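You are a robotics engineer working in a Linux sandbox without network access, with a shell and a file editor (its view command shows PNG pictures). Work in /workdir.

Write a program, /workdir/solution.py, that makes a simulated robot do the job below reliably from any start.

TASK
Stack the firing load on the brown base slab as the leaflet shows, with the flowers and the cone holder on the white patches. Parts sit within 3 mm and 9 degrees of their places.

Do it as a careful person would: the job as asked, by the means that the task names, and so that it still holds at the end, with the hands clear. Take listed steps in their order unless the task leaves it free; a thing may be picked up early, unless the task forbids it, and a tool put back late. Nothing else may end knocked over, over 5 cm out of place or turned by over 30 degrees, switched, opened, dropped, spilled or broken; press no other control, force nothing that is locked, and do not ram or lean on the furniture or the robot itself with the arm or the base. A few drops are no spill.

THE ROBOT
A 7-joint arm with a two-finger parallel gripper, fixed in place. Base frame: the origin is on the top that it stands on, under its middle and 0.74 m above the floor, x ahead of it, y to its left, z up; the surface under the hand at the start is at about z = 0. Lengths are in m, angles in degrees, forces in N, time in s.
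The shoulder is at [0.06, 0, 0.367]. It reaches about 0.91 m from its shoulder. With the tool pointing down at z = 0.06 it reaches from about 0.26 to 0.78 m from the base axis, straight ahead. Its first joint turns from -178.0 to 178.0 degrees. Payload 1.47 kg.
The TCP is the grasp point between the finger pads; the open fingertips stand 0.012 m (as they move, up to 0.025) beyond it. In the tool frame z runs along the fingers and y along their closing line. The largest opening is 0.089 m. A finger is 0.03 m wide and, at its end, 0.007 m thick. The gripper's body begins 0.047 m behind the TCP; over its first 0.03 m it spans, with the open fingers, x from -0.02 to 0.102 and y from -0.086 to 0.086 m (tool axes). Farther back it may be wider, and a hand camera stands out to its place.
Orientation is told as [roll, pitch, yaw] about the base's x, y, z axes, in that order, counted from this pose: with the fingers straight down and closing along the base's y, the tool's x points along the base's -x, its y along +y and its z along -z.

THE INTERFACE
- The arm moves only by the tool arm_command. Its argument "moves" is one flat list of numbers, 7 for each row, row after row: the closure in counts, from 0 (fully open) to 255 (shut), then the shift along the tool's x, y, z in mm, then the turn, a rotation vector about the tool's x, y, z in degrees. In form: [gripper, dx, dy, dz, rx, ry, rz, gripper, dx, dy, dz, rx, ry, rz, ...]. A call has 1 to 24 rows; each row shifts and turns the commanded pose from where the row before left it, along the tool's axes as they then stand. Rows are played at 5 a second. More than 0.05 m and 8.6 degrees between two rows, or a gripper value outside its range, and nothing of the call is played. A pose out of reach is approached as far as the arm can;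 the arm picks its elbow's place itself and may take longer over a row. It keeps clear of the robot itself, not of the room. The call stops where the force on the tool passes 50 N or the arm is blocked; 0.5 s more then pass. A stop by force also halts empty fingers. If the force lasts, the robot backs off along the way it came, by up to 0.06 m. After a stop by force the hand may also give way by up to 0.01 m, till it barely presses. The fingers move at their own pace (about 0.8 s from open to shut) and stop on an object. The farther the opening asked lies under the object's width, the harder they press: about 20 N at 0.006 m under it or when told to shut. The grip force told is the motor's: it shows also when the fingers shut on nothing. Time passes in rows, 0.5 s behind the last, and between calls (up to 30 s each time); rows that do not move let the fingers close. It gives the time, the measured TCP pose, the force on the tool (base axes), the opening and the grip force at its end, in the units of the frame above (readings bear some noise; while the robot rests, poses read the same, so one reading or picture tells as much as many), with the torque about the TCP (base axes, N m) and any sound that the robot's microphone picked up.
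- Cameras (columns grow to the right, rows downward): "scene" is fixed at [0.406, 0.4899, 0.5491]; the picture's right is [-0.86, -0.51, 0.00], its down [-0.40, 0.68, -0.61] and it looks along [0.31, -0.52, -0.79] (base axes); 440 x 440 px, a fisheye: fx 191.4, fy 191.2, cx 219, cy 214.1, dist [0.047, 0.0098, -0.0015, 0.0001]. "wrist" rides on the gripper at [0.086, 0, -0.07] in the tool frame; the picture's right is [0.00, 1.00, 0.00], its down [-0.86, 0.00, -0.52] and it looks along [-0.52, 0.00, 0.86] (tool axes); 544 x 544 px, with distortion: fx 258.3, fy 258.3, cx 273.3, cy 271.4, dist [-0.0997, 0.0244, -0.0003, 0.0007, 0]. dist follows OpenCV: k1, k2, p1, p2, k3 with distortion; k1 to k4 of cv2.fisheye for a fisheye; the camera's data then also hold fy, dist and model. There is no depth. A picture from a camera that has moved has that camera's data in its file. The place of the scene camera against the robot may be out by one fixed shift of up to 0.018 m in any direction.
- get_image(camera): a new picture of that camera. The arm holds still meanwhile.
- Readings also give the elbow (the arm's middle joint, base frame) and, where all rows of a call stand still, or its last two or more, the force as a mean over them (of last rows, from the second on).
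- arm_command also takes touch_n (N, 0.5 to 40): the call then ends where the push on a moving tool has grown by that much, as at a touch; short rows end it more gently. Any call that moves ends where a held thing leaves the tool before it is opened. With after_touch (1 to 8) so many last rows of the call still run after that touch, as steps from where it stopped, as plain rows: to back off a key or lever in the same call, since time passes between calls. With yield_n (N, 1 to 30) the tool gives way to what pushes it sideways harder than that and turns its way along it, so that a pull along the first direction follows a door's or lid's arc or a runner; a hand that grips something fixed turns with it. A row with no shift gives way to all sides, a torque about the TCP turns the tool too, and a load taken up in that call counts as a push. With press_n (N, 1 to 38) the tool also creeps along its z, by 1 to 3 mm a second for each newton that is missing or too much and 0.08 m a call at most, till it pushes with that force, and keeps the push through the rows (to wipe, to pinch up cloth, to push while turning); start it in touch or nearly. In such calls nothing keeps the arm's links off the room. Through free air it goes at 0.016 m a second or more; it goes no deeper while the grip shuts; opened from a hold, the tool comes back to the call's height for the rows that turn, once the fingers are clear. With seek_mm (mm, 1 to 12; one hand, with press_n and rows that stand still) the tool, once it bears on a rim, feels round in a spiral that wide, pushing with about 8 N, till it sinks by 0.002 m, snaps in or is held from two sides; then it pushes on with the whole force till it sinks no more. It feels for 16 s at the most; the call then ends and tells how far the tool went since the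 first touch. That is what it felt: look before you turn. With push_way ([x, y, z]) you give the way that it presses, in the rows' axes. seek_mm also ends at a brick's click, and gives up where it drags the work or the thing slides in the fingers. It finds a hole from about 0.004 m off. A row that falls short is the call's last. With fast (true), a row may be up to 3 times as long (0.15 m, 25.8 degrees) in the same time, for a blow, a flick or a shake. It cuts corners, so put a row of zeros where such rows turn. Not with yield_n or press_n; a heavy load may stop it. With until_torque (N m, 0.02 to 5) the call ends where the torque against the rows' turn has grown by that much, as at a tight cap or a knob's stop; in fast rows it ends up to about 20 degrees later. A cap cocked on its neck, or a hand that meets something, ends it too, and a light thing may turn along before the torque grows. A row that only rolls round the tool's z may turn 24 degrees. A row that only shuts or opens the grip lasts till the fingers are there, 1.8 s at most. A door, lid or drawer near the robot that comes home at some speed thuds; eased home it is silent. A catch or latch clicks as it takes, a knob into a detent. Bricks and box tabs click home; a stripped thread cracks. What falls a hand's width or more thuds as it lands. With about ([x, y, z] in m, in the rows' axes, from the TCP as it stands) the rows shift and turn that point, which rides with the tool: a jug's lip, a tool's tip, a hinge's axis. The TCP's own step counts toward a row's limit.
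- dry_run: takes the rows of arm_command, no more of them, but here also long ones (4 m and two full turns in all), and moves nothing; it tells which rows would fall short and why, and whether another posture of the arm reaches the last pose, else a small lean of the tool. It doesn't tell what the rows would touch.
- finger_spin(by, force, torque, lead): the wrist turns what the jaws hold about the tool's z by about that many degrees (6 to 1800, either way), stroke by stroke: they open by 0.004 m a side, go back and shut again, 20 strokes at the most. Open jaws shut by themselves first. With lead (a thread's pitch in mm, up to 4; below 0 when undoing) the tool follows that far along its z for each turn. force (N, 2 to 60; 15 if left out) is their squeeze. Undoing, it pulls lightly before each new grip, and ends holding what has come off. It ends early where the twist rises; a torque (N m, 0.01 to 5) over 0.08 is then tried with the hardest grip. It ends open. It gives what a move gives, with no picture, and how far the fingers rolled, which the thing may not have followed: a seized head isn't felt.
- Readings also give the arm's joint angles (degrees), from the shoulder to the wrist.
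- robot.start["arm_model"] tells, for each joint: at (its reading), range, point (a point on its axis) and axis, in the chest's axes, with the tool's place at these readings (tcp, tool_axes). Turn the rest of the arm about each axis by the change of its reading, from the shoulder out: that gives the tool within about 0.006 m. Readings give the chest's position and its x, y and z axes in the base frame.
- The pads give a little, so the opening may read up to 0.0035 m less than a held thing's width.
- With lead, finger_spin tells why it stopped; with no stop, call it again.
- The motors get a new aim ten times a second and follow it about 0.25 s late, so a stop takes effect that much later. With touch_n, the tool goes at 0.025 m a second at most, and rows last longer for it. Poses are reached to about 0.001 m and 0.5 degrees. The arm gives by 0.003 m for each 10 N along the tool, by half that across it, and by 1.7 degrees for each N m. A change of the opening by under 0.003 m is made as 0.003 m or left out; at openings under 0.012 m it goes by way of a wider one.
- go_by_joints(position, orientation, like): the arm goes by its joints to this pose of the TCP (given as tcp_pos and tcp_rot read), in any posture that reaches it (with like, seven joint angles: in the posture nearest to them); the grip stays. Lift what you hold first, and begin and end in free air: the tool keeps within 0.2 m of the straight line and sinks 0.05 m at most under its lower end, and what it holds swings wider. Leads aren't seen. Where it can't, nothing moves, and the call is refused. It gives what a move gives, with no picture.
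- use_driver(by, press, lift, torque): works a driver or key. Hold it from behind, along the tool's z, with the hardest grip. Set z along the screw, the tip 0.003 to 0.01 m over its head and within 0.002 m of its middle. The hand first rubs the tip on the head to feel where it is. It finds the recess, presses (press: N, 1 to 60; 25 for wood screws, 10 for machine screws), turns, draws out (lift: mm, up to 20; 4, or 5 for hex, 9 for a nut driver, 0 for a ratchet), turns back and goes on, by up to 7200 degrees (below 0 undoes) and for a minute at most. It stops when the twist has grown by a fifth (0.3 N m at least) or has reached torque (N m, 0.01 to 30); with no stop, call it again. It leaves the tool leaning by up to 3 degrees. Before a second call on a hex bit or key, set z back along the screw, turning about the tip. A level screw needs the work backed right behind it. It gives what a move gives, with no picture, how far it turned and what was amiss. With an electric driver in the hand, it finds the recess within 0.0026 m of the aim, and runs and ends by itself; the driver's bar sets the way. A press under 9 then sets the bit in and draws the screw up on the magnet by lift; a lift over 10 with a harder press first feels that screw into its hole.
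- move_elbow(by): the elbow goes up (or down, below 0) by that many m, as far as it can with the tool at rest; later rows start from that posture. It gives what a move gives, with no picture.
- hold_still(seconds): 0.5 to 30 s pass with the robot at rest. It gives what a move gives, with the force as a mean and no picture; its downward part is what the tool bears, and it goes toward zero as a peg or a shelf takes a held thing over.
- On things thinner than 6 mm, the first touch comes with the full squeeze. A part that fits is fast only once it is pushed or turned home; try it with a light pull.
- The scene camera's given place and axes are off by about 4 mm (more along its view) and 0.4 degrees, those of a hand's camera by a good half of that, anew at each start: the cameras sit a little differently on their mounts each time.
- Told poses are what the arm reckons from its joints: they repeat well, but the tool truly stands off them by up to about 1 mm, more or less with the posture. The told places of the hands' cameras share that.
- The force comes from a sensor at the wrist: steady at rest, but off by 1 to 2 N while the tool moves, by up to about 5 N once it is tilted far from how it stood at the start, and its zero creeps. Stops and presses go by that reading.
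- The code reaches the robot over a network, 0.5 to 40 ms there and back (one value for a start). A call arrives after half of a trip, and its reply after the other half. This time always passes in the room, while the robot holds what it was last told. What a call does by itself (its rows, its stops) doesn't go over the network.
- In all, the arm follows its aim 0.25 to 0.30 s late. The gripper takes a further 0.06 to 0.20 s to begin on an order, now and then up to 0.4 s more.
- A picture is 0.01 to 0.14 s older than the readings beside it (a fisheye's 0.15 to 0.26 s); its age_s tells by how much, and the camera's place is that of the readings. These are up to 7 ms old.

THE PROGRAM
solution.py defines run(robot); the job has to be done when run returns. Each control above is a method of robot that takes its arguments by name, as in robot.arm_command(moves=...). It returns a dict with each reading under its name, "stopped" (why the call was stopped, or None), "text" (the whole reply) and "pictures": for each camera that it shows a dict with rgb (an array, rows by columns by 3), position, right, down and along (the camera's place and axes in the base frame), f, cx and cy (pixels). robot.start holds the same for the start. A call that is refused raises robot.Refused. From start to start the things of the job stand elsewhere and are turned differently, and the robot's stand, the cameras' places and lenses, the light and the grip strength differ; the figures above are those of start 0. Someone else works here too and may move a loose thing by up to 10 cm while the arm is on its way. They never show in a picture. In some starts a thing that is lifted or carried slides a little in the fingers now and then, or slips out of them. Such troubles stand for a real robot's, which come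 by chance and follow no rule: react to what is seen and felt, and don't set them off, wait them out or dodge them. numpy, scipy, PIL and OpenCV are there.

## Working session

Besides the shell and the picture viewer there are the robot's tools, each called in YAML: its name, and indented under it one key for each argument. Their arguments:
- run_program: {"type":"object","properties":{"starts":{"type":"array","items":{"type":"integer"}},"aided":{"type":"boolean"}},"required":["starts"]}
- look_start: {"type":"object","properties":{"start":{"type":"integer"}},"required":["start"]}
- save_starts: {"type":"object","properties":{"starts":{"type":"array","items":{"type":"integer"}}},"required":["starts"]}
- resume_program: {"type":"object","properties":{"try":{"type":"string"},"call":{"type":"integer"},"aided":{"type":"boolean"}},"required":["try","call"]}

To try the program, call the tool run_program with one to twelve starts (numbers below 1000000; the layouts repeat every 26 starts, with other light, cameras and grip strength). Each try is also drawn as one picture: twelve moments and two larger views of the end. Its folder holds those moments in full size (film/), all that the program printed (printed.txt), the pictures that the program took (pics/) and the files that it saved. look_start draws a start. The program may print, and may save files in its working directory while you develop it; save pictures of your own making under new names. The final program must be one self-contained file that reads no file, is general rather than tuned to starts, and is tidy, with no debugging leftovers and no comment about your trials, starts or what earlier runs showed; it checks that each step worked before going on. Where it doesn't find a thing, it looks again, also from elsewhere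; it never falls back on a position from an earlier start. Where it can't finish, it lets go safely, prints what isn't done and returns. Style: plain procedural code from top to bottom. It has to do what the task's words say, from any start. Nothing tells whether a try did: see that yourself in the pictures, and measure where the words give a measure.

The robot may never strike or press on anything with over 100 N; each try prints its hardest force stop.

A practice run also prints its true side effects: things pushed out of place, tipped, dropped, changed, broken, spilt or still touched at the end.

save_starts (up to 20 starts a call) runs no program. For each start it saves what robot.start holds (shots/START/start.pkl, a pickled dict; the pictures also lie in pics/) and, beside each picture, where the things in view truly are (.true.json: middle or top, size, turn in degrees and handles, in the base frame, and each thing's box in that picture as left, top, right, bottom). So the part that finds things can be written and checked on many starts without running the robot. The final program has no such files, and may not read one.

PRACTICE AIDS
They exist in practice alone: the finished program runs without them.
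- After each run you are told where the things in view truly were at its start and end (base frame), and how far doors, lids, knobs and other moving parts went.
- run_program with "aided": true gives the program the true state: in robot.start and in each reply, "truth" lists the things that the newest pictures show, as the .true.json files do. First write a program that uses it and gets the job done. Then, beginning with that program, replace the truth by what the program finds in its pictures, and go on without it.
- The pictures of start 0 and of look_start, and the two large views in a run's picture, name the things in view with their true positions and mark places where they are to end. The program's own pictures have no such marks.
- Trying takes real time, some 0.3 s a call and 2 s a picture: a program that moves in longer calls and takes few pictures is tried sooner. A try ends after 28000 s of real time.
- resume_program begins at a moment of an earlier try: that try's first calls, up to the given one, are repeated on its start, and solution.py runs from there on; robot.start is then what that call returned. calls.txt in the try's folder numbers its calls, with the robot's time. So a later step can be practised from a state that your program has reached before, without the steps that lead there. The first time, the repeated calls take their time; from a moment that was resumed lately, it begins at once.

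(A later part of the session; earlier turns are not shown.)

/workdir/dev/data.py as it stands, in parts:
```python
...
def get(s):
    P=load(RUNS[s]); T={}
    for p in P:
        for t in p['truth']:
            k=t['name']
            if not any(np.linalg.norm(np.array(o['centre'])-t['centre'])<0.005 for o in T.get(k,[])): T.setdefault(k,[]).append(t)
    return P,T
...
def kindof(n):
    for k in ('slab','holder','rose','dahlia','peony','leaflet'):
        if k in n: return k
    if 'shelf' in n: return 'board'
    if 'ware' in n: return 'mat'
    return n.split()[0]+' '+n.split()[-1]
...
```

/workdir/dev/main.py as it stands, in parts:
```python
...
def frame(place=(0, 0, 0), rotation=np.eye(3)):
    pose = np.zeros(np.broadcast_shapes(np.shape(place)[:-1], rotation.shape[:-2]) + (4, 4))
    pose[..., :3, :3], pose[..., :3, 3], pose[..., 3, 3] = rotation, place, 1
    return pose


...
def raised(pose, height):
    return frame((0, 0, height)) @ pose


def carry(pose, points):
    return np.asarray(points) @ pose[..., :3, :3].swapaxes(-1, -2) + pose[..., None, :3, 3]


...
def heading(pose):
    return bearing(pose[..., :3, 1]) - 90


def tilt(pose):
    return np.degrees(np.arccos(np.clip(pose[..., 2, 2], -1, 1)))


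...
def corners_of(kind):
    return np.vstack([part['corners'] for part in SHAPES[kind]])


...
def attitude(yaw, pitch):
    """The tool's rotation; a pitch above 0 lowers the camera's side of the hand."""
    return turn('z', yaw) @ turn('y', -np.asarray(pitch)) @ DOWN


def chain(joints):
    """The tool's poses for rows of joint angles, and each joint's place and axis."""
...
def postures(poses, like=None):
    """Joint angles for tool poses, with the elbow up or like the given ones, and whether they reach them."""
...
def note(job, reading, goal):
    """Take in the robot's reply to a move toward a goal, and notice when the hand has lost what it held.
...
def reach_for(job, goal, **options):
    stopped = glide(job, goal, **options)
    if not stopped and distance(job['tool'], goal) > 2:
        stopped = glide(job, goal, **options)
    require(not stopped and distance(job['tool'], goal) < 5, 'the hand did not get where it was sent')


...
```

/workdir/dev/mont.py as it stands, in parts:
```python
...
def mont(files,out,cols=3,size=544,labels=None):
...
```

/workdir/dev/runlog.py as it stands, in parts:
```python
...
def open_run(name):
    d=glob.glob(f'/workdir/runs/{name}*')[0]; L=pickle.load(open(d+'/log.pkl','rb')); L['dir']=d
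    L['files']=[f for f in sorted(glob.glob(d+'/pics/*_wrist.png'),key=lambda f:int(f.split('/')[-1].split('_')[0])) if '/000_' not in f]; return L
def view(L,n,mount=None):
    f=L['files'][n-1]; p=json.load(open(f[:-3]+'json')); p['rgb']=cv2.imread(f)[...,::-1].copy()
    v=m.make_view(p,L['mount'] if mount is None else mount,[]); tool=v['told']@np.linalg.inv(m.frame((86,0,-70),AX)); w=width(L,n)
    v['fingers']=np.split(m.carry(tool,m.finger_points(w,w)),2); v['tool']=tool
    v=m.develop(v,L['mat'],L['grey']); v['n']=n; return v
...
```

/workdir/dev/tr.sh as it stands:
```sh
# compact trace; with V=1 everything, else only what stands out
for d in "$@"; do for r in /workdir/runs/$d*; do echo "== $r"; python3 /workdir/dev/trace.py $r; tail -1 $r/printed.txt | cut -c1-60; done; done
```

run_program:
  starts: [1,4,9,23]
  aided: true

```text
start 1: the program ran to its end; ended at 701 s after 482 calls; force stops 0; side effects: none; picture: runs/020_start1/film.png
truly, at the start (base frame, m): kiln base slab middle [0.512, -0.17, 0.026], turned 65.0 degrees; tall kiln prop middle [0.603, 0.112, 0.056], turned 15.0 degrees; tall kiln prop middle [0.783, -0.044, 0.056], turned 140.0 degrees; tall kiln prop middle [0.709, 0.126, 0.056], turned -143.0 degrees; kiln shelf board middle [0.395, -0.437, 0.029], turned 45.0 degrees; short kiln prop middle [0.684, -0.194, 0.047], turned -35.0 degrees; short kiln prop middle [0.665, 0.021, 0.047], turned 45.0 degrees; short kiln prop middle [0.691, 0.06, 0.047], turned -159.0 degrees; kiln shelf board middle [0.278, -0.32, 0.029], turned 45.0 degrees; unfired rose middle [0.722, -0.035, 0.03], turned 45.0 degrees; unfired dahlia middle [0.823, 0.051, 0.028], turned -90.0 degrees; unfired peony middle [0.661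, -0.095, 0.03], turned 45.0 degrees; cone holder middle [0.59, -0.279, 0.02], turned 45.0 degrees; white firing cone middle [0.72, -0.154, 0.041], turned 45.0 degrees; firing load leaflet middle [0.311, 0.0, 0.133], turned 45.0 degrees
truly, at the end (base frame, m): kiln base slab middle [0.512, -0.17, 0.026], turned 65.0 degrees; tall kiln prop middle [0.585, -0.125, 0.074], turned -156.0 degrees; tall kiln prop middle [0.467, -0.149, 0.074], turned -173.0 degrees; kiln shelf board middle [0.513, -0.171, 0.166], turned 65.0 degrees; short kiln prop middle [0.467, -0.149, 0.144], turned -5.0 degrees; short kiln prop middle [0.525, -0.255, 0.144], turned 94.0 degrees; short kiln prop middle [0.586, -0.125, 0.144], turned -65.0 degrees; kiln shelf board middle [0.513, -0.17, 0.105], turned 65.0 degrees; unfired rose middle [0.51, -0.107, 0.048], turned 118.0 degrees; unfired peony middle [0.519, -0.114, 0.127], turned 59.0 degrees; cone holder middle [0.552, -0.188, 0.038], turned 64.0 degrees; blue firing cone middle [0.563, -0.161, 0.063], turned 64.0 degrees; kiln ware board middle [0.513, -0.202, 0.012], turned 45.0 degrees; firing load leaflet middle [0.311, 0.0, 0.133], turned 45.0 degrees
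calls 482 pics 86 1055s {'arm_command': 555, 'go_by_joints': 227, 'hold_still': 105, 'get_image': 74}

start 4: the program ran to its end; ended at 792 s after 575 calls; force stops 0; side effects: none; picture: runs/020_start4/film.png
truly, at the start (base frame, m): kiln base slab middle [0.448, -0.341, 0.026], turned 91.0 degrees; tall kiln prop middle [0.569, -0.195, 0.056], turned 166.0 degrees; tall kiln prop middle [0.384, -0.036, 0.056], turned 171.0 degrees; tall kiln prop middle [0.317, 0.063, 0.056], turned 22.0 degrees; kiln shelf board middle [0.556, -0.589, 0.029], turned 91.0 degrees; short kiln prop middle [0.255, -0.074, 0.012], turned 92.0 degrees; short kiln prop middle [0.494, 0.061, 0.047], turned 179.0 degrees; short kiln prop middle [0.455, 0.051, 0.047], turned -3.0 degrees; kiln shelf board middle [0.391, -0.592, 0.029], turned 91.0 degrees; unfired rose middle [0.455, -0.045, 0.03], turned -94.0 degrees; unfired dahlia middle [0.571, 0.042, 0.028], turned -111.0 degrees; unfired peony middle [0.322, -0.4, 0.03], turned 174.0 degrees; cone holder middle [0.569, -0.431, 0.02], turned 60.0 degrees; green firing cone middle [0.575, -0.018, 0.041], turned 91.0 degrees; white firing cone middle [0.577, -0.158, 0.041], turned 91.0 degrees; blue firing cone middle [0.576, -0.088, 0.041], turned 91.0 degrees
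truly, at the end (base frame, m): kiln base slab middle [0.448, -0.341, 0.026], turned 91.0 degrees; tall kiln prop middle [0.497, -0.412, 0.074], turned 137.0 degrees; kiln shelf board middle [0.449, -0.341, 0.105], turned 91.0 degrees; short kiln prop middle [0.497, -0.412, 0.144], turned -140.0 degrees; short kiln prop middle [0.399, -0.342, 0.144], turned 76.0 degrees; kiln shelf board middle [0.45, -0.341, 0.166], turned 91.0 degrees; unfired rose middle [0.42, -0.287, 0.048], turned -53.0 degrees; unfired peony middle [0.429, -0.288, 0.127], turned 164.0 degrees; cone holder middle [0.491, -0.338, 0.038], turned 90.0 degrees; blue firing cone middle [0.49, -0.309, 0.063], turned 90.0 degrees; kiln ware board middle [0.468, -0.34, 0.012], turned 91.0 degrees; firing load leaflet middle [0.179, -0.345, 0.133], turned 91.0 degrees
Setback: no tall prop is to be seen
calls 575 pics 112 1180s {'arm_command': 580, 'go_by_joints': 271, 'hold_still': 116, 'get_image': 103}

start 9: the program ran to its end; ended at 650 s after 456 calls; force stops 0; side effects: none; picture: runs/020_start9/film.png
truly, at the start (base frame, m): kiln base slab middle [0.43, -0.421, 0.026], turned 90.0 degrees; tall kiln prop middle [0.601, -0.226, 0.056], turned -66.0 degrees; tall kiln prop middle [0.326, -0.028, 0.056], turned -124.0 degrees; tall kiln prop middle [0.36, -0.112, 0.056], turned -96.0 degrees; kiln shelf board middle [0.533, -0.671, 0.029], turned 90.0 degrees; short kiln prop middle [0.299, -0.317, 0.047], turned -95.0 degrees; short kiln prop middle [0.601, -0.151, 0.047], turned -111.0 degrees; short kiln prop middle [0.392, -0.052, 0.047], turned -99.0 degrees; kiln shelf board middle [0.368, -0.671, 0.029], turned 90.0 degrees; unfired rose middle [0.606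, -0.029, 0.03], turned 90.0 degrees; unfired dahlia middle [0.464, -0.081, 0.028], turned 114.0 degrees; unfired peony middle [0.516, -0.002, 0.03], turned -45.0 degrees; cone holder middle [0.559, -0.501, 0.02], turned -47.0 degrees; green firing cone middle [0.563, -0.101, 0.041], turned 90.0 degrees; white firing cone middle [0.563, -0.241, 0.041], turned 90.0 degrees; blue firing cone middle [0.563, -0.171, 0.041], turned 90.0 degrees
truly, at the end (base frame, m): kiln base slab middle [0.43, -0.421, 0.026], turned 90.0 degrees; tall kiln prop middle [0.477, -0.349, 0.074], turned -24.0 degrees; kiln shelf board middle [0.43, -0.421, 0.105], turned 90.0 degrees; short kiln prop middle [0.478, -0.35, 0.144], turned -110.0 degrees; short kiln prop middle [0.38, -0.422, 0.144], turned -121.0 degrees; short kiln prop middle [0.478, -0.493, 0.144], turned -56.0 degrees; kiln shelf board middle [0.431, -0.422, 0.166], turned 90.0 degrees; unfired rose middle [0.403, -0.366, 0.048], turned 81.0 degrees; unfired peony middle [0.414, -0.368, 0.127], turned -28.0 degrees; cone holder middle [0.473, -0.421, 0.038], turned 89.0 degrees; blue firing cone middle [0.472, -0.392, 0.063], turned 89.0 degrees; kiln ware board middle [0.45, -0.421, 0.012], turned 90.0 degrees; firing load leaflet middle [0.17, -0.43, 0.133], turned 90.0 degrees
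calls 456 pics 81 974s {'arm_command': 529, 'go_by_joints': 186, 'hold_still': 88, 'get_image': 78}

start 23: the program ran to its end; ended at 1482 s after 1000 calls; force stops 0; side effects: none; picture: runs/020_start23/film.png
truly, at the start (base frame, m): kiln base slab middle [0.703, -0.069, 0.026], turned -139.0 degrees; tall kiln prop middle [0.39, -0.039, 0.056], turned -134.0 degrees; tall kiln prop middle [0.35, 0.046, 0.056], turned 135.0 degrees; tall kiln prop middle [0.407, 0.184, 0.056], turned -30.0 degrees; kiln shelf board middle [0.861, -0.171, 0.029], turned 135.0 degrees; short kiln prop middle [0.564, -0.038, 0.047], turned -34.0 degrees; short kiln prop middle [0.377, 0.238, 0.047], turned 93.0 degrees; short kiln prop middle [0.365, 0.125, 0.047], turned -158.0 degrees; kiln shelf board middle [0.745, -0.288, 0.029], turned 135.0 degrees; unfired rose middle [0.46, 0.157, 0.03], turned 135.0 degrees; unfired dahlia middle [0.418, 0.285, 0.028], turned -37.0 degrees; unfired peony middle [0.552, -0.151, 0.03], turned -102.0 degrees; cone holder middle [0.628, 0.099, 0.02], turned -41.0 degrees; green firing cone middle [0.479, 0.253, 0.041], turned 135.0 degrees; white firing cone middle [0.578, 0.154, 0.041], turned 135.0 degrees; blue firing cone middle [0.529, 0.204, 0.041], turned 135.0 degrees
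truly, at the end (base frame, m): kiln base slab middle [0.703, -0.069, 0.026], turned -139.0 degrees; tall kiln prop middle [0.727, 0.013, 0.074], turned -53.0 degrees; tall kiln prop middle [0.618, -0.081, 0.074], turned -139.0 degrees; tall kiln prop middle [0.736, -0.107, 0.074], turned 57.0 degrees; kiln shelf board middle [0.704, -0.069, 0.105], turned -139.0 degrees; short kiln prop middle [0.677, -0.076, 0.122], turned 102.0 degrees; short kiln prop middle [0.573, 0.1, 0.025], turned -85.0 degrees; short kiln prop middle [0.658, -0.039, 0.122], turned -77.0 degrees; kiln shelf board middle [0.528, -0.064, 0.026], turned -116.0 degrees; unfired dahlia middle [0.756, -0.048, 0.125], turned 126.0 degrees; unfired peony middle [0.675, -0.118, 0.127], turned 57.0 degrees; cone holder middle [0.677, -0.038, 0.038], turned -139.0 degrees; green firing cone middle [0.698, -0.019, 0.063], turned -139.0 degrees; white firing cone middle [0.676, -0.038, 0.063], turned -139.0 degrees; blue firing cone middle [0.654, -0.057, 0.063], turned -139.0 degrees; kiln ware board middle [0.626, -0.053, 0.012], turned 135.0 degrees
Setback: the short prop cannot be set down
Setback: the hand did not get where it was sent
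Setback: the hand did not get where it was sent
Setback: the hand did not get where it was sent
Setback: the hand did not get where it was sent
Setback: the hand did not get where it was sent
Setback: the short prop slipped out of the fingers
calls 1001 pics 239 2058s {'arm_command': 787, 'go_by_joints': 629, 'hold_still': 239, 'get_image': 194}
```

```bash
cd /workdir/dev; python score.py 020; sh tr.sh 020
```

```text
020_start1 ro 1.3 ho 1.9 gr 0.4 wh 1.3 bl 1.0 ta 0.3 ta 0.8 ta 0.4 bo 1.0 da 1.2 pe 0.8 sh 0.3 sh 0.8 sh 1.1 bo 1.4
020_start23 ro 0.4 ho 1.6 gr 0.6 wh 0.7 bl 0.8 ta 0.4 ta 0.6 ta 0.7 bo 1.0 da 0.7 pe 1.2 sh 0.4 sh 0.6 sh 0.7 bo 1.0z-12
020_start4 ro 1.1 ho 2.5 gr 4.9y121 wh 2.6 bl 2.4 ta 1.0 ta 0.7 ta 0.3 bo 1.0 da 0.3 pe 0.7 sh 1.0 sh 0.7 sh 1.3 bo 2.0
020_start9 ro 1.1 ho 1.0 gr 0.9 wh 0.2 bl 0.3 ta 0.1 ta 0.9 ta 0.2 bo 0.0 da 1.3 pe 2.3 sh 0.9 sh 0.9 sh 1.6 bo 1.4
== /workdir/runs/020_start1
28 p9 survey 19
43 p13 mount [0.23, 1.42, 1.77, -0.18, -0.11, -0.13]
ro C ho
101 p24 tall [784 -43 56] y-194 p-6; SET DOWN [516.1 -344.5 12.] tilt 0
121 p26 green [820 -56 41] y-135 p-24; hand s0.50 [0. 0. -4.3]; gap -3.8 [0.6 0.3]
C C ho wh bl C ta ta ta C bo
328 p61 dahlia [823 51 28] y-201 p-18; dahlia s0.80/12 [0.5 2.1]
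pe C sh sh
433 p78 short [691 60 47] y60 p-0; off [-0.1 -2.1]
C bo
calls 482 pics 86 1055s {'arm_command': 555, 'go_by_joints':
== /workdir/runs/020_start23
28 p9 survey 19
43 p13 mount [-1.06, 0.97, -2.17, -0.17, -0.02, 0.07]
ro C ho gr wh bl C ta ta ta C
241 p46 board [862 -172 28] y-225 p-42;
da
304 p58 peony [552 -151 30] y-89 p-6; gap 3.5 [-0.2 -0.4]
C pe C pe C sh sh sh C bo
465 p86 SOUND heard: thud board s0.14 [0.3 -1.8]
467 p87 CHECK board s0.16 [0.6 0.9]; board s0.16 [0.6 0.9]; AGAIN
473 p89 CHECK board s0.00/0 [0. 0.]; dahlia s0.00/0 [0. 0.]; peony s0.00/0 [0. 0.]; short s0.43 [-0.7 -2.8]; REQ ('hold_still', '', [0.6996, -0.0826, 0.2782], [0.0, 0.0, -0.5], 0.0348)
479 p91 ## Setback: the short prop cannot be set down
480 p91 CHECK board s0.00/0 [0. 0.]; dahlia s0.00/0 [0. 0.]; peony s0.00/0 [0. 0.]
522 p105 survey 18
522 p105 CHECK peony s0.91/35 [-9.5 -6.9]; short s0.28 [0.3 1.4]
528 p107 peony [664 -126 127] y-79 p0; gap 20.8 [0.4 0.1]
548 p110 CHECK short s0.36 [-0.6 3.3]; peony s0.92/37 [4.7 3.4]
554 p112 peony [680 -116 127] y-199 p0; REQ ('arm_command', 'stopped in row 9: the force on the tool changed by as much a', [0.681, -0.1148, 0.1539], [-0.1, -0.1, 0.1], 0.0624)
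560 p113 ## Setback: the hand did not get where it was sent
C
604 p127 survey 16
613 p130 peony [680 -115 127] y42 p-0; REQ ('arm_command', 'stopped in row 10: the force on the tool changed by as much ', [0.6812, -0.1159, 0.1537], [0.6, 0.5, 0.7], 0.0624)
619 p131 ## Setback: the hand did not get where it was sent
C
663 p145 survey 16
672 p148 peony [680 -115 127] y-133 p-0; REQ ('arm_command', 'stopped in row 10: the force on the tool changed by as much ', [0.6803, -0.1158, 0.1538], [0.6, 0.7, 0.3], 0.0624)
678 p149 ## Setback: the hand did not get where it was sent
C
721 p163 survey 16
da
759 p172 peony [680 -115 127] y-171 p-0; REQ ('arm_command', 'stopped in row 9: the force on the tool changed by as much a', [0.6801, -0.1156, 0.1539], [0.3, 0.3, 0.4], 0.0616)
765 p173 ## Setback: the hand did not get where it was sent
C
808 p187 survey 16
817 p190 peony [680 -115 127] y-266 p-0; gap 21.9 [-0.6 -0.1]; peony s1.00/24 [-8.4 4.6]
836 p193 CHECK AGAIN
842 p195 peony [666 -115 127] y-64 p0; REQ ('arm_command', 'stopped in row 11: the force on the tool changed by as much ', [0.6672, -0.1155, 0.1505], [0.8, -0.1, -0.9], 0.062)
848 p196 ## Setback: the hand did not get where it was sent
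C
891 p210 survey 16
pe C sh
934 p219 STOP arm_command stopped in row 1: the held thing left the tool
934 p219 ## Setback: the short prop slipped out of the fingers
C
978 p233 survey short prop L 0.90 16
C
997 p238 study short prop s0.91 tilt 90
C
calls 1001 pics 239 2058s {'arm_command': 787, 'go_by_joints
== /workdir/runs/020_start4
46 p15 survey board 0.34, board 0.33, short prop 0.44, tall prop 0.44, short prop 0.42, holder 0.38, peony 0.37, rose 0.35, blue cone 0.35, tall prop 0.33, green cone 0.32, white cone 0.31 16
61 p19 mount [0.35, 0.15, -8.79, 0.15, -0.1, -0.05]
ro C
98 p27 holder [569 -430 19] y60 p-0; hand s0.71 [0. 0. -3.7]
119 p30 CHECK AGAIN
C ho gr wh
192 p43 CHECK off [1.8 -0.7]
bl
219 p48 CHECK off [1.5 -0.9]
C ta
252 p55 tall [318 63 56] y-207 p18; gap 7.0 [-0.1 0.2]; REQ ('hold_still', '', [0.4969, -0.4084, 0.1542], [0.0, 0.3, -0.1], 0.0384)
274 p58 ## Setback: no tall prop is to be seen
C
299 p66 survey short prop L 0.71, dahlia 0.47 19
ta C
326 p71 board [556 -588 28] y-269 p-24; hand s0.99 [-0.1 -0.1 -5.1] ry-1.0
da pe C sh sh
474 p97 study short prop s0.67 tilt 90
474 p97 short [255 -74 13] y-178 p24 lying; SET DOWN [509.7 -125.6 24.7] tilt 90
504 p102 study short prop s0.74 tilt 90
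504 p102 short [476 -108 24] y-207 p-42 lying; SET DOWN [571.5 -227.7 12.] tilt 0
516 p103 REFUSED go_by_joints it found no way there; nothing moved [-7.6 52.1 -0. 60.6 -34.4 102. -44.2]
517 p103 REFUSED go_by_joints it found no way there; nothing moved [-1.1 22.2 2.2 112.6 14.1 38. -37.6]
sh C bo
calls 575 pics 112 1180s {'arm_command': 580, 'go_by_joints'
== /workdir/runs/020_start9
28 p9 survey peony L 0.57 19
43 p13 mount [-0.0, -0.82, 0.6, -0.31, -0.12, 0.01]
ro C ho gr
122 p27 tall [602 -225 56] y-177 p-0; SET DOWN [473.3 -204.3 12.] tilt 0
wh
162 p32 short [602 -150 47] y-156 p-0; SET DOWN [463.3 -274.3 12.] tilt 0
bl C ta ta ta C
278 p50 board [535 -671 28] y-262 p-42;
da pe C sh sh sh C bo
calls 456 pics 81 974s {'arm_command': 529, 'go_by_joints': 
```

```bash
cd /workdir/runs/020_start23; sed -n '/^\[4[0-9][0-9] /p' trace.txt | cut -c1-200; sed -n 445,470p calls.txt | cut -c1-260; ls pics | sed -n 80,92p
```

```text
[405 p77 608s]   short s0.83 [ 0.8 -0.2]
[409 p77 614s]  w24.4
[413 p78 620s]  hand s0.71 [-0.  -0.   0.6] 
[413 p78 620s]   board s0.85 [-0.4 -0. ]
[415 p78 625s]  gap 0.7 [0.6 0.4] 
[419 p79 629s]   board s0.87 [0.1 0.2]
[419 p79 629s]   short s0.62 [ 0.5 -0.5]
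[419 p79 629s]  off [-0.3  0.8]
[419 p79 629s] PICK short [365 124  47] y-221 p-0 
[426 p80 643s]   short s0.87 [ 0.8 -0.4]
[430 p80 650s]  w24.8
[434 p81 657s]  hand s0.53 [-0.  -0.   1.6] 
[434 p81 657s]   board s0.90 [ 0.1 -0.1]
[436 p81 661s]  gap 1.5 [-0.1  0.4] 
[440 p82 665s]   board s0.92 [-0.2 -0.1]
[440 p82 665s]   short s0.62 [ 0.6 -0.5]
[440 p82 665s]  off [0.1 0.8]
[440 p82 665s] CHECK
[447 p84 677s]   board s0.89 [0.3 0.2]
[447 p84 677s]   dahlia s0.77/35 [-0.1 -0. ]
[447 p84 677s]   peony s0.98 [-0.1 -0.1]
[447 p84 677s]   short s0.74 [-0.  0.]
[447 p84 677s]   short s0.62 [0.6 0.4]
[447 p84 677s]   short s0.69 [-0.4  0.3]
[447 p84 677s] PICK board [ 745 -288   28] y-225 p-12 
[452 p85 684s]   board s0.99 [-0.1 -0. ]
[456 p85 691s]  w24.8
[461 p86 697s]  hand s0.99 [-0.2  0.3 -0.4] 
[463 p86 702s]  gap -0.4 [ 0.8 -0.1] 
[465 p86 705s] SOUND heard: thud
[467 p87 706s]   board s0.14 [ 0.3 -1.8]
[467 p87 706s] CHECK
[473 p89 716s]   board s0.16 [0.6 0.9]
[473 p89 716s]   board s0.16 [0.6 0.9]
[473 p89 716s]  AGAIN
[473 p89 716s] CHECK
[479 p91 726s]   board s0.00/0 [0. 0.]
[479 p91 726s]   dahlia s0.00/0 [0. 0.]
[479 p91 726s]   peony s0.00/0 [0. 0.]
[479 p91 726s]   short s0.43 [-0.7 -2.8]
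[479 p91 726s]   short s0.39 [-1.9 -2. ]
[479 p91 726s]   short s0.49 [-1.3  1.5]
[479 p91 726s]   REQ ('hold_still', '', [0.6996, -0.0826, 0.2782], [0.0, 0.0, -0.5], 0.0348)
[479 p91 726s] ## Setback: the short prop cannot be set down
[480 p91 728s] CHECK
[486 p93 738s]   board s0.00/0 [0. 0.]
[486 p93 738s]   dahlia s0.00/0 [0. 0.]
[486 p93 738s]   peony s0.00/0 [0. 0.]
[486 p93 738s]   short s0.52 [-0.7  0.8]
[486 p93 738s]   short s0.42 [-0.1  0.4]
445 676.2 s go_by_joints
446 677.2 s hold_still
447 677.2 s get_image
448 679.3 s arm_command
449 682.3 s go_by_joints
450 683.5 s arm_command
451 684.5 s hold_still
452 684.5 s get_image
453 685.5 s arm_command
454 688.5 s arm_command
455 689.7 s arm_command
456 690.8 s arm_command
457 692.5 s arm_command
458 694.8 s go_by_joints
459 695.6 s arm_command
460 696.7 s hold_still
461 696.7 s get_image
462 697.8 s arm_command
463 702.5 s arm_command
464 703.5 s arm_command
465 704.8 s arm_command
466 705.9 s hold_still
467 705.9 s get_image
468 709.6 s go_by_joints
469 710.6 s hold_still
470 710.7 s get_image
104_wrist.png
1053_wrist.json
1053_wrist.png
1058_wrist.json
1058_wrist.png
1061_wrist.json
1061_wrist.png
115_wrist.json
115_wrist.png
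122_wrist.json
122_wrist.png
128_wrist.json
128_wrist.png
```

```bash
cd /workdir/dev; cat mont.py; cat data.py | head -60
```

```text
import sys,cv2,numpy as np,os
def mont(files,out,cols=3,size=544,labels=None):
    ims=[]
    for i,f in enumerate(files):
        im=cv2.imread(f) if isinstance(f,str) else f
        if size: im=cv2.resize(im,(size,size*im.shape[0]//im.shape[1]),interpolation=cv2.INTER_CUBIC if size>im.shape[1] else cv2.INTER_AREA)
        im=im.copy()
        lab=labels[i] if labels else (os.path.basename(f)[:12] if isinstance(f,str) else str(i))
        cv2.putText(im,lab,(5,20),0,0.6,(0,255,255),2); ims.append(im)
    H=max(i.shape[0] for i in ims);W=max(i.shape[1] for i in ims)
    ims=[cv2.copyMakeBorder(i,0,H-i.shape[0],0,W-i.shape[1],0) for i in ims]
    while len(ims)%cols: ims.append(ims[0]*0)
    cv2.imwrite(out,np.vstack([np.hstack(ims[i:i+cols]) for i in range(0,len(ims),cols)]))
if __name__=='__main__':
    mont(sys.argv[4:],sys.argv[1],int(sys.argv[2]),int(sys.argv[3]))
import sys,glob;sys.path.insert(0,'/workdir/dev')
from vis import *
RUNS={int(d.split('start')[1]):d.split('/')[-1] for d in sorted(glob.glob('/workdir/runs/01[01]_start*'))}
RUNS=dict(sorted(RUNS.items()))
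def get(s):
    P=load(RUNS[s]); T={}
    for p in P:
        for t in p['truth']:
            k=t['name']
            if not any(np.linalg.norm(np.array(o['centre'])-t['centre'])<0.005 for o in T.get(k,[])): T.setdefault(k,[]).append(t)
    return P,T
def matframe(T):
    if 'kiln ware board' in T: M=T['kiln ware board'][0]; return np.array(M['centre'])*[1,1,0],M['yaw']
    b=T['kiln shelf board']; return (np.array(b[0]['centre'])+b[1]['centre'])/2*[1,1,0]+0.25*ax(b[0]['yaw'])[0],b[0]['yaw']
def truepose(t):
    import main as m
    c=np.array(t['centre'])*1000; return m.frame((c[0],c[1],t.get('foot_top_z',[0.012])[0]*1000),m.turn('z',t['yaw']))
def overlay(view,things,col=(0,255,0)):
    import main as m
    im=np.ascontiguousarray(view['rgb'].astype(np.uint8)[...,::-1])
    for k,T in things:
        for x,y in m.project(view,m.carry(T,m.outline(m.showing(k if isinstance(k,dict) else dict(kind=k)),T,view)[:,:3])):
            if 0<=x<543 and 0<=y<543: im[int(y+.5),int(x+.5)]=col
    return im
LC=np.array([(0,0,0),(110,110,110),(255,255,255),(0,255,255),(200,150,100),(60,90,120),(0,120,255),(0,0,255),(200,130,255),(0,140,140),(200,0,140),(0,220,0),(255,60,0)],np.uint8)
def views(s):
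    import main as m
    P,T=get(s); mo,my=matframe(T); mat=m.frame(mo*1000,m.turn('z',my)); C=pickle.load(open('/workdir/dev/cal.pkl','rb'))[s]
    V=[m.develop(m.make_view(p,C['mount']),mat,C['grey']) for p in P]
    return P,T,mat,V
np.set_printoptions(precision=2,suppress=True,linewidth=200)
def kindof(n):
    for k in ('slab','holder','rose','dahlia','peony','leaflet'):
        if k in n: return k
    if 'shelf' in n: return 'board'
    if 'ware' in n: return 'mat'
    return n.split()[0]+' '+n.split()[-1]
def zoom(view,things,at,r=70,s=3,labels=False):
    import main as m
    c=m.project(view,np.array(at,float)); M=np.array([[s,0,s*(r-c[0])],[0,s,s*(r-c[1])]])
    src=LC[view['labels']] if labels else (255*(np.clip(view['rgb'],0,255)/255)**0.7).astype(np.uint8)[...,::-1]
    im=cv2.warpAffine(src,M,(2*r*s,2*r*s),flags=cv2.INTER_NEAREST if labels else cv2.INTER_CUBIC)
    for k,T in things:
        for p in m.project(view,m.carry(T,m.outline(m.showing(k if isinstance(k,dict) else dict(kind=k)),T,view)[:,:3])): cv2.circle(im,tuple(int(round(x)) for x in M@[*p,1]),1,(0,255,0),-1)
        a=m.match_outline(m.showing(k if isinstance(k,dict) else dict(kind=k)),T,view,1.5)
        if a:
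            for p in a['edges']: cv2.circle(im,tuple(int(round(x)) for x in M@[*p,1]),1,(0,0,255),-1)
    return im

def truth_things(s):
    import main as m,json
    L=[]
    if s in RUNS: L=[t for v in get(s)[1].values() for t in v]
    else:
        for c in ('scene','wrist'):
            for t in json.load(open(f'/workdir/shots/{s}/pics/000_{c}.true.json'))['things']:
                if not any(o['name']==t['name'] and o['centre']==t['centre'] for o in L): L.append(t)
    T={}
    for t in L: T.setdefault(t['name'],[]).append(t)
    mo,my=matframe(T); mat=m.frame(mo*1000,m.turn('z',my)); out=[dict(kind='robot',pose=np.eye(4)),dict(kind='mat',pose=mat)]; leaf=mat@m.frame((0,190,0))
```

```bash
cd /workdir/dev; cat > pics.py <<'E'
from runlog import *
from mont import mont
L=open_run(sys.argv[1]); ns=[int(a) for a in sys.argv[4:]]
mont([L['files'][n-1] for n in ns],'/tmp/o.png',int(sys.argv[2]),int(sys.argv[3]),[str(n) for n in ns])
E
python pics.py 020_start23 3 460 84 85 86 87 88 89; python - <<'E'
import sys; sys.path.insert(0,'/workdir/dev')
from runlog import *
L=open_run('020_start23')
for n in (85,86,87,88):
    print(n,[(kindof(t['name']),t['centre'],t['yaw'],t.get('tilt')) for t in L['truth'][n] if 'shelf' in t['name'] or 'short' in t['name']])
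E
```

```text
85 [('board', [0.703, -0.069, 0.105], -139.0, 0), ('short prop', [0.736, -0.107, 0.144], 62.0, 0), ('short prop', [0.727, 0.013, 0.144], -137.0, 0), ('short prop', [0.618, -0.081, 0.144], -1.0, 0), ('board', [0.745, -0.288, 0.029], 135.0, 0)]
86 [('board', [0.703, -0.069, 0.105], -139.0, 0), ('short prop', [0.736, -0.107, 0.144], 62.0, 0), ('short prop', [0.727, 0.013, 0.144], -137.0, 0), ('short prop', [0.652, -0.051, 0.122], -59.0, 90), ('board', [0.703, -0.069, 0.213], -139.0, 0)]
87 [('board', [0.704, -0.069, 0.105], -139.0, 0), ('short prop', [0.669, -0.084, 0.122], 106.0, 90), ('short prop', [0.634, 0.019, 0.047], -127.0, 0), ('short prop', [0.659, -0.04, 0.122], -82.0, 90), ('board', [0.551, -0.064, 0.065], -108.0, 48)]
88 [('board', [0.704, -0.069, 0.105], -139.0, 0), ('short prop', [0.669, -0.084, 0.122], 106.0, 90), ('short prop', [0.634, 0.019, 0.047], -127.0, 0), ('short prop', [0.66, -0.043, 0.122], -82.0, 90), ('board', [0.551, -0.064, 0.065], -108.0, 48)]
```

View /tmp/o.png

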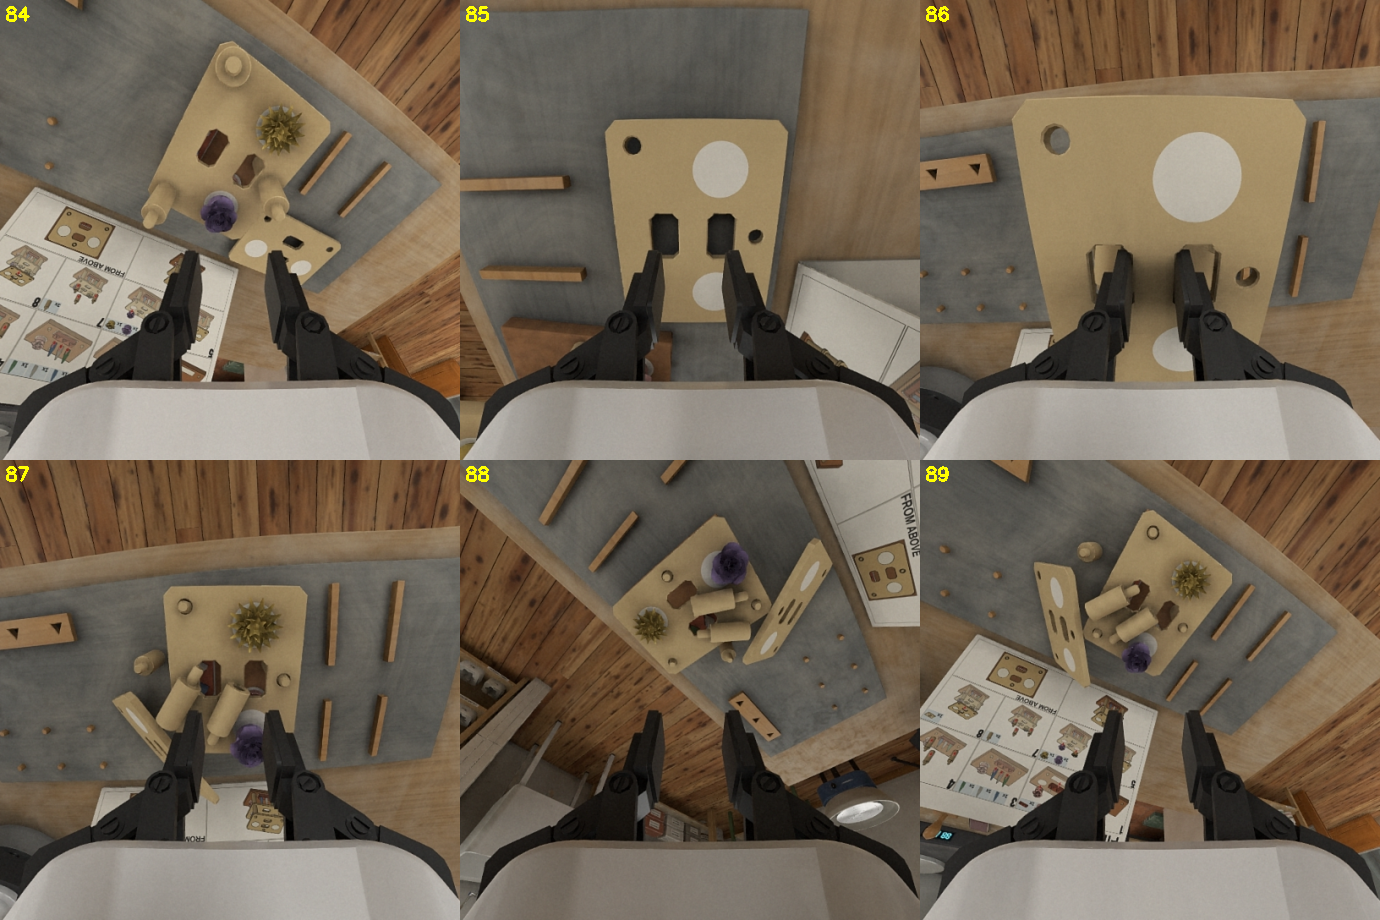

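```bash
cd /workdir/dev; python - <<'E'
from runlog import *
L=open_run('020_start23')
for c,s,e,p in L['err']:
    if 445<=c<=465: print(c,s,e.round(1),p.round(0))
print([ (t['kind'],t['pose'][:3,3].round()) for t in L['things'] if t['kind'] in('slab','leaflet','mat')])
E
ls /workdir/runs/020_start23 /workdir/runs/020_start23/film; head -c 600 /workdir/runs/020_start23/calls.txt
```

```text
445 False [-0.2  0.1 -0.1] [700. -83. 278.]
446 False [-0.   0.1  0. ] [700. -83. 278.]
448 False [-0.   0.1  0. ] [700. -83. 278.]
449 False [-0.5 -0.5 -0.2] [ 744. -284.  160.]
450 False [-0.5 -0.3  0.6] [ 744. -284.  113.]
451 False [ 0.2  0.3 -0.2] [ 744. -284.  112.]
453 False [0.2 0.2 0.2] [ 744. -284.  108.]
454 False [0.6 0.2 0.6] [ 745. -284.   48.]
455 False [0.1 0.1 0.5] [ 744. -284.   48.]
456 False [-0.5  0.1 -0.2] [ 744. -284.   78.]
457 False [ 0.3 -0.1  0.2] [ 745. -284.  240.]
458 False [-0.6  0.   0.1] [698. -70. 240.]
459 False [-0.1  0.1  0.1] [699. -70. 233.]
460 False [-0.1  0.2 -0.2] [699. -70. 233.]
462 False [ 0.2  0.1 -0.2] [699. -70. 233.]
463 True [ 0.8 -0.1 27.6] [699. -70. 185.]
464 False [-0.7  0.3  1.1] [699. -70. 186.]
465 False [-0.3 -0.6 -0.3] [699. -70. 235.]
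[('mat', array([628., -52.,   0.])), ('leaflet', array([ 492., -189.,    0.])), ('slab', array([703., -70.,  12.]))]
/workdir/runs/020_start23:
calls.txt
film
film.png
log.pkl
pics
printed.txt
solution.py
trace.txt

/workdir/runs/020_start23/film:
00_0s.png
01_51s.png
02_101s.png
03_145s.png
04_227s.png
05_324s.png
06_505s.png
07_710s.png
08_879s.png
09_1030s.png
10_1272s.png
11_1482s.png
1 1.4 s arm_command
2 5.3 s go_by_joints
3 6.4 s hold_still
4 6.4 s get_image
5 8.2 s go_by_joints
6 9.3 s hold_still
7 9.3 s get_image
8 11.9 s go_by_joints
9 13.0 s hold_still
10 13.0 s get_image
11 17.1 s go_by_joints
12 18.2 s hold_still
13 18.2 s get_image
14 20.8 s go_by_joints
15 21.8 s hold_still
16 21.9 s get_image
17 24.6 s go_by_joints
18 25.6 s hold_still
19 25.7 s get_image
20 27.4 s go_by_joints
21 28.4 s hold_still
22 28.5 s get_image
23 30.3 s go_by_joints
24 31.3 s hold_still
25 31.4 s get_image
26 32.9 s go_by_joints
27 33.9 s hold_still
28 34.0 s get_image
29 51.3 s go_by_jo
```

```bash
cd /workdir/dev; python - <<'E'
from runlog import *
L=open_run('020_start23')
for n in (83,84,85,86): print(n,[(t['centre'],t['yaw']) for t in L['truth'][n] if 'short' in t['name']])
a=view(L,85)['tool']; b=view(L,86)['tool']
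board=[t for tag,t,ns in L['fits'] if tag=='hand' and ns==[86]][0]
g=np.linalg.inv(b)@board['pose']
a[2,3]=b[2,3]=240
J,ok=m.postures(np.array([a,b])); print(J.round(),ok)
way=np.linspace(J[0],J[1],11); T=m.chain(way)[0]
for t in T:
    c=m.carry(t@g,m.corners_of('board')); print(t[:3,3].round(),round(m.heading(t)),round(180-m.tilt(t)),c[c[:,2].argmin()].round())
E
```

```text
83 [([0.736, -0.107, 0.144], 62.0), ([0.727, 0.013, 0.144], -137.0), ([0.618, -0.081, 0.144], -1.0)]
84 [([0.736, -0.107, 0.144], 62.0), ([0.727, 0.013, 0.144], -137.0), ([0.618, -0.081, 0.144], -1.0)]
85 [([0.736, -0.107, 0.144], 62.0), ([0.727, 0.013, 0.144], -137.0), ([0.618, -0.081, 0.144], -1.0)]
86 [([0.736, -0.107, 0.144], 62.0), ([0.727, 0.013, 0.144], -137.0), ([0.652, -0.051, 0.122], -59.0)]
[[-21.  55.  -0.  52.  -5.  62.  26.]
 [ -9.  32.   0.  89.  11.  51. -56.]] [ True  True]
[ 744. -284.  240.] -225 12 [ 850. -299.  215.]
[ 745. -261.  240.] -216 11 [ 854. -271.  214.]
[ 745. -239.  241.] -207 10 [ 853. -232.  213.]
[ 743. -216.  241.] -199 10 [ 849. -193.  213.]
[ 740. -194.  241.] -190 9 [ 821. -271.  213.]
[ 736. -172.  241.] -181 9 [ 827. -236.  212.]
[ 731. -151.  241.] -173 9 [ 831. -200.  212.]
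[ 724. -130.  241.] -164 10 [ 831. -164.  213.]
[ 717. -110.  241.] -156 10 [ 827. -128.  214.]
[708. -90. 241.] -148 11 [820. -91. 214.]
[699. -71. 240.] -139 12 [722.  34. 215.]
```

```bash
cd /workdir; cp solution.py dev/solution_wrapper.py; cat > solution.py <<'E'
import sys; sys.path.insert(0,'/workdir/dev')
import numpy as np, main as m
def run(robot):
    job=dict(robot=robot,held=None,grip=255); m.note(job,robot.start,np.eye(4))
    def show(tag):
        r=robot.get_image(camera='scene'); r2=robot.get_image(camera='wrist')
        print(tag,job['tool'][:3,3].round(),job['joints'],[(t['centre'],t['tilt']) for t in r['truth']+r2['truth'] if 'short' in t['name']])
    show('start')
    m.reach_for(job,m.raised(job['aim'],30),step=15); show('lift30')
    m.reach_for(job,m.raised(job['aim'],240-job['aim'][2,3])); show('lift')
    goal=m.frame((699,-70,240),m.attitude(-139,-12)); J=m.postures(goal[None])[0][0]; print(J)
    r=robot.go_by_joints(position=(goal[:3,3]/1000).tolist(),orientation=m.Rotation.from_matrix(goal[:3,:3]@m.DOWN).as_euler('xyz',degrees=True).tolist(),like=J.tolist())
    print(r['text']); m.note(job,r,goal); show('swing')
E
```

```text
(no output)
```

resume_program:
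  try: "020_start23"
  call: 455
  aided: true

```text
start 23: the program ran to its end; ended at 695 s after 11 calls; force stops 0; side effects: kiln shelf is still touched; picture: runs/021_start23/film.png
truly, at the start (base frame, m): kiln base slab middle [0.703, -0.069, 0.026], turned -139.0 degrees; tall kiln prop middle [0.39, -0.039, 0.056], turned -134.0 degrees; tall kiln prop middle [0.35, 0.046, 0.056], turned 135.0 degrees; tall kiln prop middle [0.407, 0.184, 0.056], turned -30.0 degrees; kiln shelf board middle [0.861, -0.171, 0.029], turned 135.0 degrees; short kiln prop middle [0.564, -0.038, 0.047], turned -34.0 degrees; short kiln prop middle [0.377, 0.238, 0.047], turned 93.0 degrees; short kiln prop middle [0.365, 0.125, 0.047], turned -158.0 degrees; kiln shelf board middle [0.745, -0.288, 0.029], turned 135.0 degrees; unfired rose middle [0.46, 0.157, 0.03], turned 135.0 degrees; unfired dahlia middle [0.418, 0.285, 0.028], turned -37.0 degrees; unfired peony middle [0.552, -0.151, 0.03], turned -102.0 degrees; cone holder middle [0.628, 0.099, 0.02], turned -41.0 degrees; green firing cone middle [0.479, 0.253, 0.041], turned 135.0 degrees; white firing cone middle [0.578, 0.154, 0.041], turned 135.0 degrees; blue firing cone middle [0.529, 0.204, 0.041], turned 135.0 degrees
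truly, at the end (base frame, m): kiln base slab middle [0.703, -0.069, 0.026], turned -139.0 degrees; tall kiln prop middle [0.727, 0.013, 0.074], turned -53.0 degrees; tall kiln prop middle [0.618, -0.081, 0.074], turned -140.0 degrees; kiln shelf board middle [0.703, -0.069, 0.105], turned -139.0 degrees; short kiln prop middle [0.736, -0.107, 0.144], turned 62.0 degrees; short kiln prop middle [0.727, 0.013, 0.144], turned -137.0 degrees; short kiln prop middle [0.652, -0.051, 0.122], turned -59.0 degrees; kiln shelf board middle [0.703, -0.069, 0.22], turned -139.0 degrees; unfired dahlia middle [0.756, -0.047, 0.125], turned 12.0 degrees; unfired peony middle [0.674, -0.118, 0.127], turned 35.0 degrees; cone holder middle [0.676, -0.038, 0.038], turned -139.0 degrees; green firing cone middle [0.698, -0.019, 0.063], turned -139.0 degrees; white firing cone middle [0.676, -0.038, 0.063], turned -139.0 degrees; blue firing cone middle [0.654, -0.057, 0.063], turned -139.0 degrees; kiln ware board middle [0.626, -0.053, 0.012], turned 135.0 degrees; firing load leaflet middle [0.425, -0.254, 0.133], turned 135.0 degrees
start [ 745. -284.   48.] [-20.7  71.8  -1.5  53.1  -4.9  44.4  27.2] [([0.736, -0.107, 0.144], 0), ([0.727, 0.013, 0.144], 0), ([0.618, -0.081, 0.144], 0), ([0.736, -0.107, 0.144], 0), ([0.727, 0.013, 0.144], 0), ([0.618, -0.081, 0.144], 0)]
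lift30 [ 744. -284.   78.] [-20.6  67.7  -1.5  55.8  -4.8  45.8  27. ] [([0.736, -0.107, 0.144], 0), ([0.727, 0.013, 0.144], 0), ([0.655, -0.056, 0.122], 90), ([0.736, -0.107, 0.144], 0), ([0.727, 0.013, 0.144], 0), ([0.655, -0.055, 0.122], 90)]
lift [ 745. -284.  240.] [-20.4  54.7  -1.7  52.3  -3.8  62.2  25.3] [([0.736, -0.107, 0.144], 0), ([0.727, 0.013, 0.144], 0), ([0.652, -0.051, 0.122], 90), ([0.736, -0.107, 0.144], 0), ([0.727, 0.013, 0.144], 0), ([0.652, -0.051, 0.122], 90)]
[-8.92665972e+00  3.24964985e+01  4.67660755e-02  8.90245896e+01
  1.17282301e+01  5.12726811e+01 -5.66659237e+01]
clock: 695.0
tcp_pos: [0.6979, -0.0703, 0.24]
tcp_rot: [-0.1, 12.0, -139.1]
ft_force: [0.0, -0.1, -3.9]
wrist_torque: [0.01, 0.01, -0.01]
width: 0.0248
finger_force: 21.2
joint angles: [-9.5, 32.4, 0.7, 89.2, 11.4, 51.2, -56.5]
elbow: [0.2589, -0.033, 0.5858]
chest position: [0.0001, -0.0001, 0.3669]
chest axes: [[1.0, 0.0001, -0.0001], [-0.0001, 1.0, 0.0], [0.0001, 0.0, 1.0]]
swing [698. -70. 240.] [ -9.5  32.4   0.7  89.2  11.4  51.2 -56.5] [([0.736, -0.107, 0.144], 0), ([0.727, 0.013, 0.144], 0), ([0.652, -0.051, 0.122], 90), ([0.736, -0.107, 0.144], 0), ([0.727, 0.013, 0.144], 0), ([0.652, -0.051, 0.122], 90)]
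```

```bash
cd /workdir/runs/021_start23; ls pics | grep png; python - <<'E'
import sys,glob; sys.path.insert(0,'/workdir/dev')
from mont import mont
f=sorted(glob.glob('pics/*scene.png'))
mont(f[-4:-2],'/tmp/o.png',2,760)
E
```

```text
504_scene.png
505_wrist.png
507_scene.png
508_wrist.png
510_scene.png
511_wrist.png
513_scene.png
514_wrist.png
```

View /tmp/o.png

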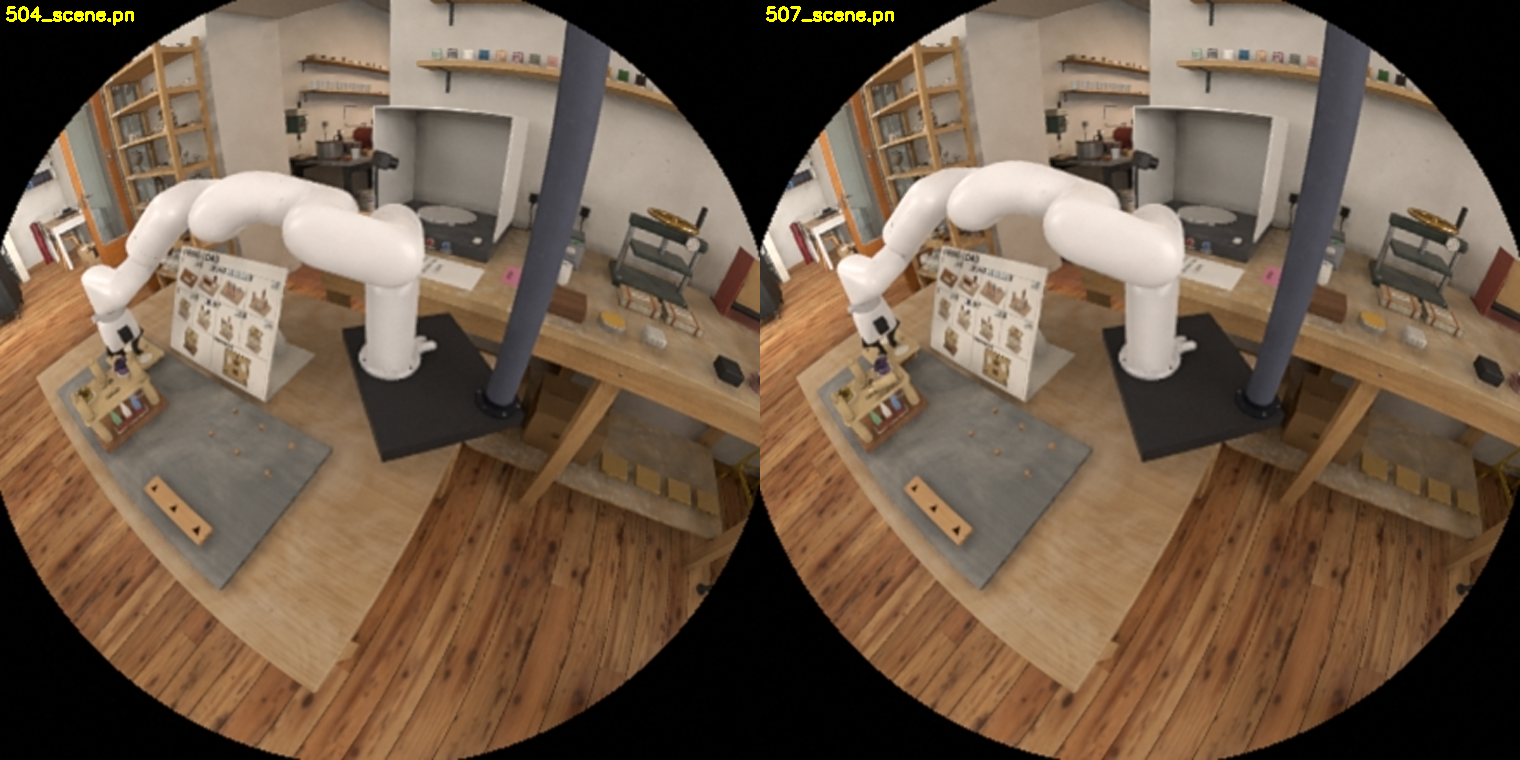

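```bash
cd /workdir; cat > solution.py <<'E'
import sys; sys.path.insert(0,'/workdir/dev')
import numpy as np, main as m
def run(robot):
    for i in range(6):
        r=robot.hold_still(seconds=0.5 if i<4 else 4); p=robot.get_image(camera='scene')
        print(r['clock'],[(t['centre'],t['tilt']) for t in p['truth'] if 'short' in t['name'] and t['centre'][0]<0.7],[l for l in r['text'].split('\n') if 'heard' in l])
E
```

```text
(no output)
```

resume_program:
  try: "020_start23"
  call: 455
  aided: true

```text
start 23: the program ran to its end; ended at 703 s after 12 calls; force stops 0; side effects: kiln shelf is still touched; picture: runs/022_start23/film.png
truly, at the start (base frame, m): kiln base slab middle [0.703, -0.069, 0.026], turned -139.0 degrees; tall kiln prop middle [0.39, -0.039, 0.056], turned -134.0 degrees; tall kiln prop middle [0.35, 0.046, 0.056], turned 135.0 degrees; tall kiln prop middle [0.407, 0.184, 0.056], turned -30.0 degrees; kiln shelf board middle [0.861, -0.171, 0.029], turned 135.0 degrees; short kiln prop middle [0.564, -0.038, 0.047], turned -34.0 degrees; short kiln prop middle [0.377, 0.238, 0.047], turned 93.0 degrees; short kiln prop middle [0.365, 0.125, 0.047], turned -158.0 degrees; kiln shelf board middle [0.745, -0.288, 0.029], turned 135.0 degrees; unfired rose middle [0.46, 0.157, 0.03], turned 135.0 degrees; unfired dahlia middle [0.418, 0.285, 0.028], turned -37.0 degrees; unfired peony middle [0.552, -0.151, 0.03], turned -102.0 degrees; cone holder middle [0.628, 0.099, 0.02], turned -41.0 degrees; green firing cone middle [0.479, 0.253, 0.041], turned 135.0 degrees; white firing cone middle [0.578, 0.154, 0.041], turned 135.0 degrees; blue firing cone middle [0.529, 0.204, 0.041], turned 135.0 degrees
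truly, at the end (base frame, m): kiln base slab middle [0.703, -0.069, 0.026], turned -139.0 degrees; tall kiln prop middle [0.727, 0.013, 0.074], turned -53.0 degrees; tall kiln prop middle [0.618, -0.081, 0.074], turned -140.0 degrees; kiln shelf board middle [0.703, -0.069, 0.105], turned -139.0 degrees; short kiln prop middle [0.736, -0.107, 0.144], turned 62.0 degrees; short kiln prop middle [0.727, 0.013, 0.144], turned -137.0 degrees; short kiln prop middle [0.652, -0.052, 0.122], turned -59.0 degrees; kiln shelf board middle [0.746, -0.288, 0.029], turned 135.0 degrees; unfired dahlia middle [0.756, -0.047, 0.125], turned 12.0 degrees; unfired peony middle [0.674, -0.118, 0.127], turned 35.0 degrees; cone holder middle [0.676, -0.038, 0.038], turned -139.0 degrees; green firing cone middle [0.698, -0.019, 0.063], turned -139.0 degrees; white firing cone middle [0.676, -0.038, 0.063], turned -139.0 degrees; blue firing cone middle [0.654, -0.057, 0.063], turned -139.0 degrees; kiln ware board middle [0.626, -0.053, 0.012], turned 135.0 degrees; firing load leaflet middle [0.425, -0.254, 0.133], turned 135.0 degrees
690.7 [([0.657, -0.059, 0.121], 91)] []
691.8 [([0.652, -0.051, 0.122], 90)] []
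692.9 [([0.652, -0.051, 0.122], 90)] []
694.0 [([0.652, -0.051, 0.122], 90)] []
698.6 [([0.652, -0.052, 0.122], 90)] []
703.2 [([0.652, -0.052, 0.122], 90)] []
```

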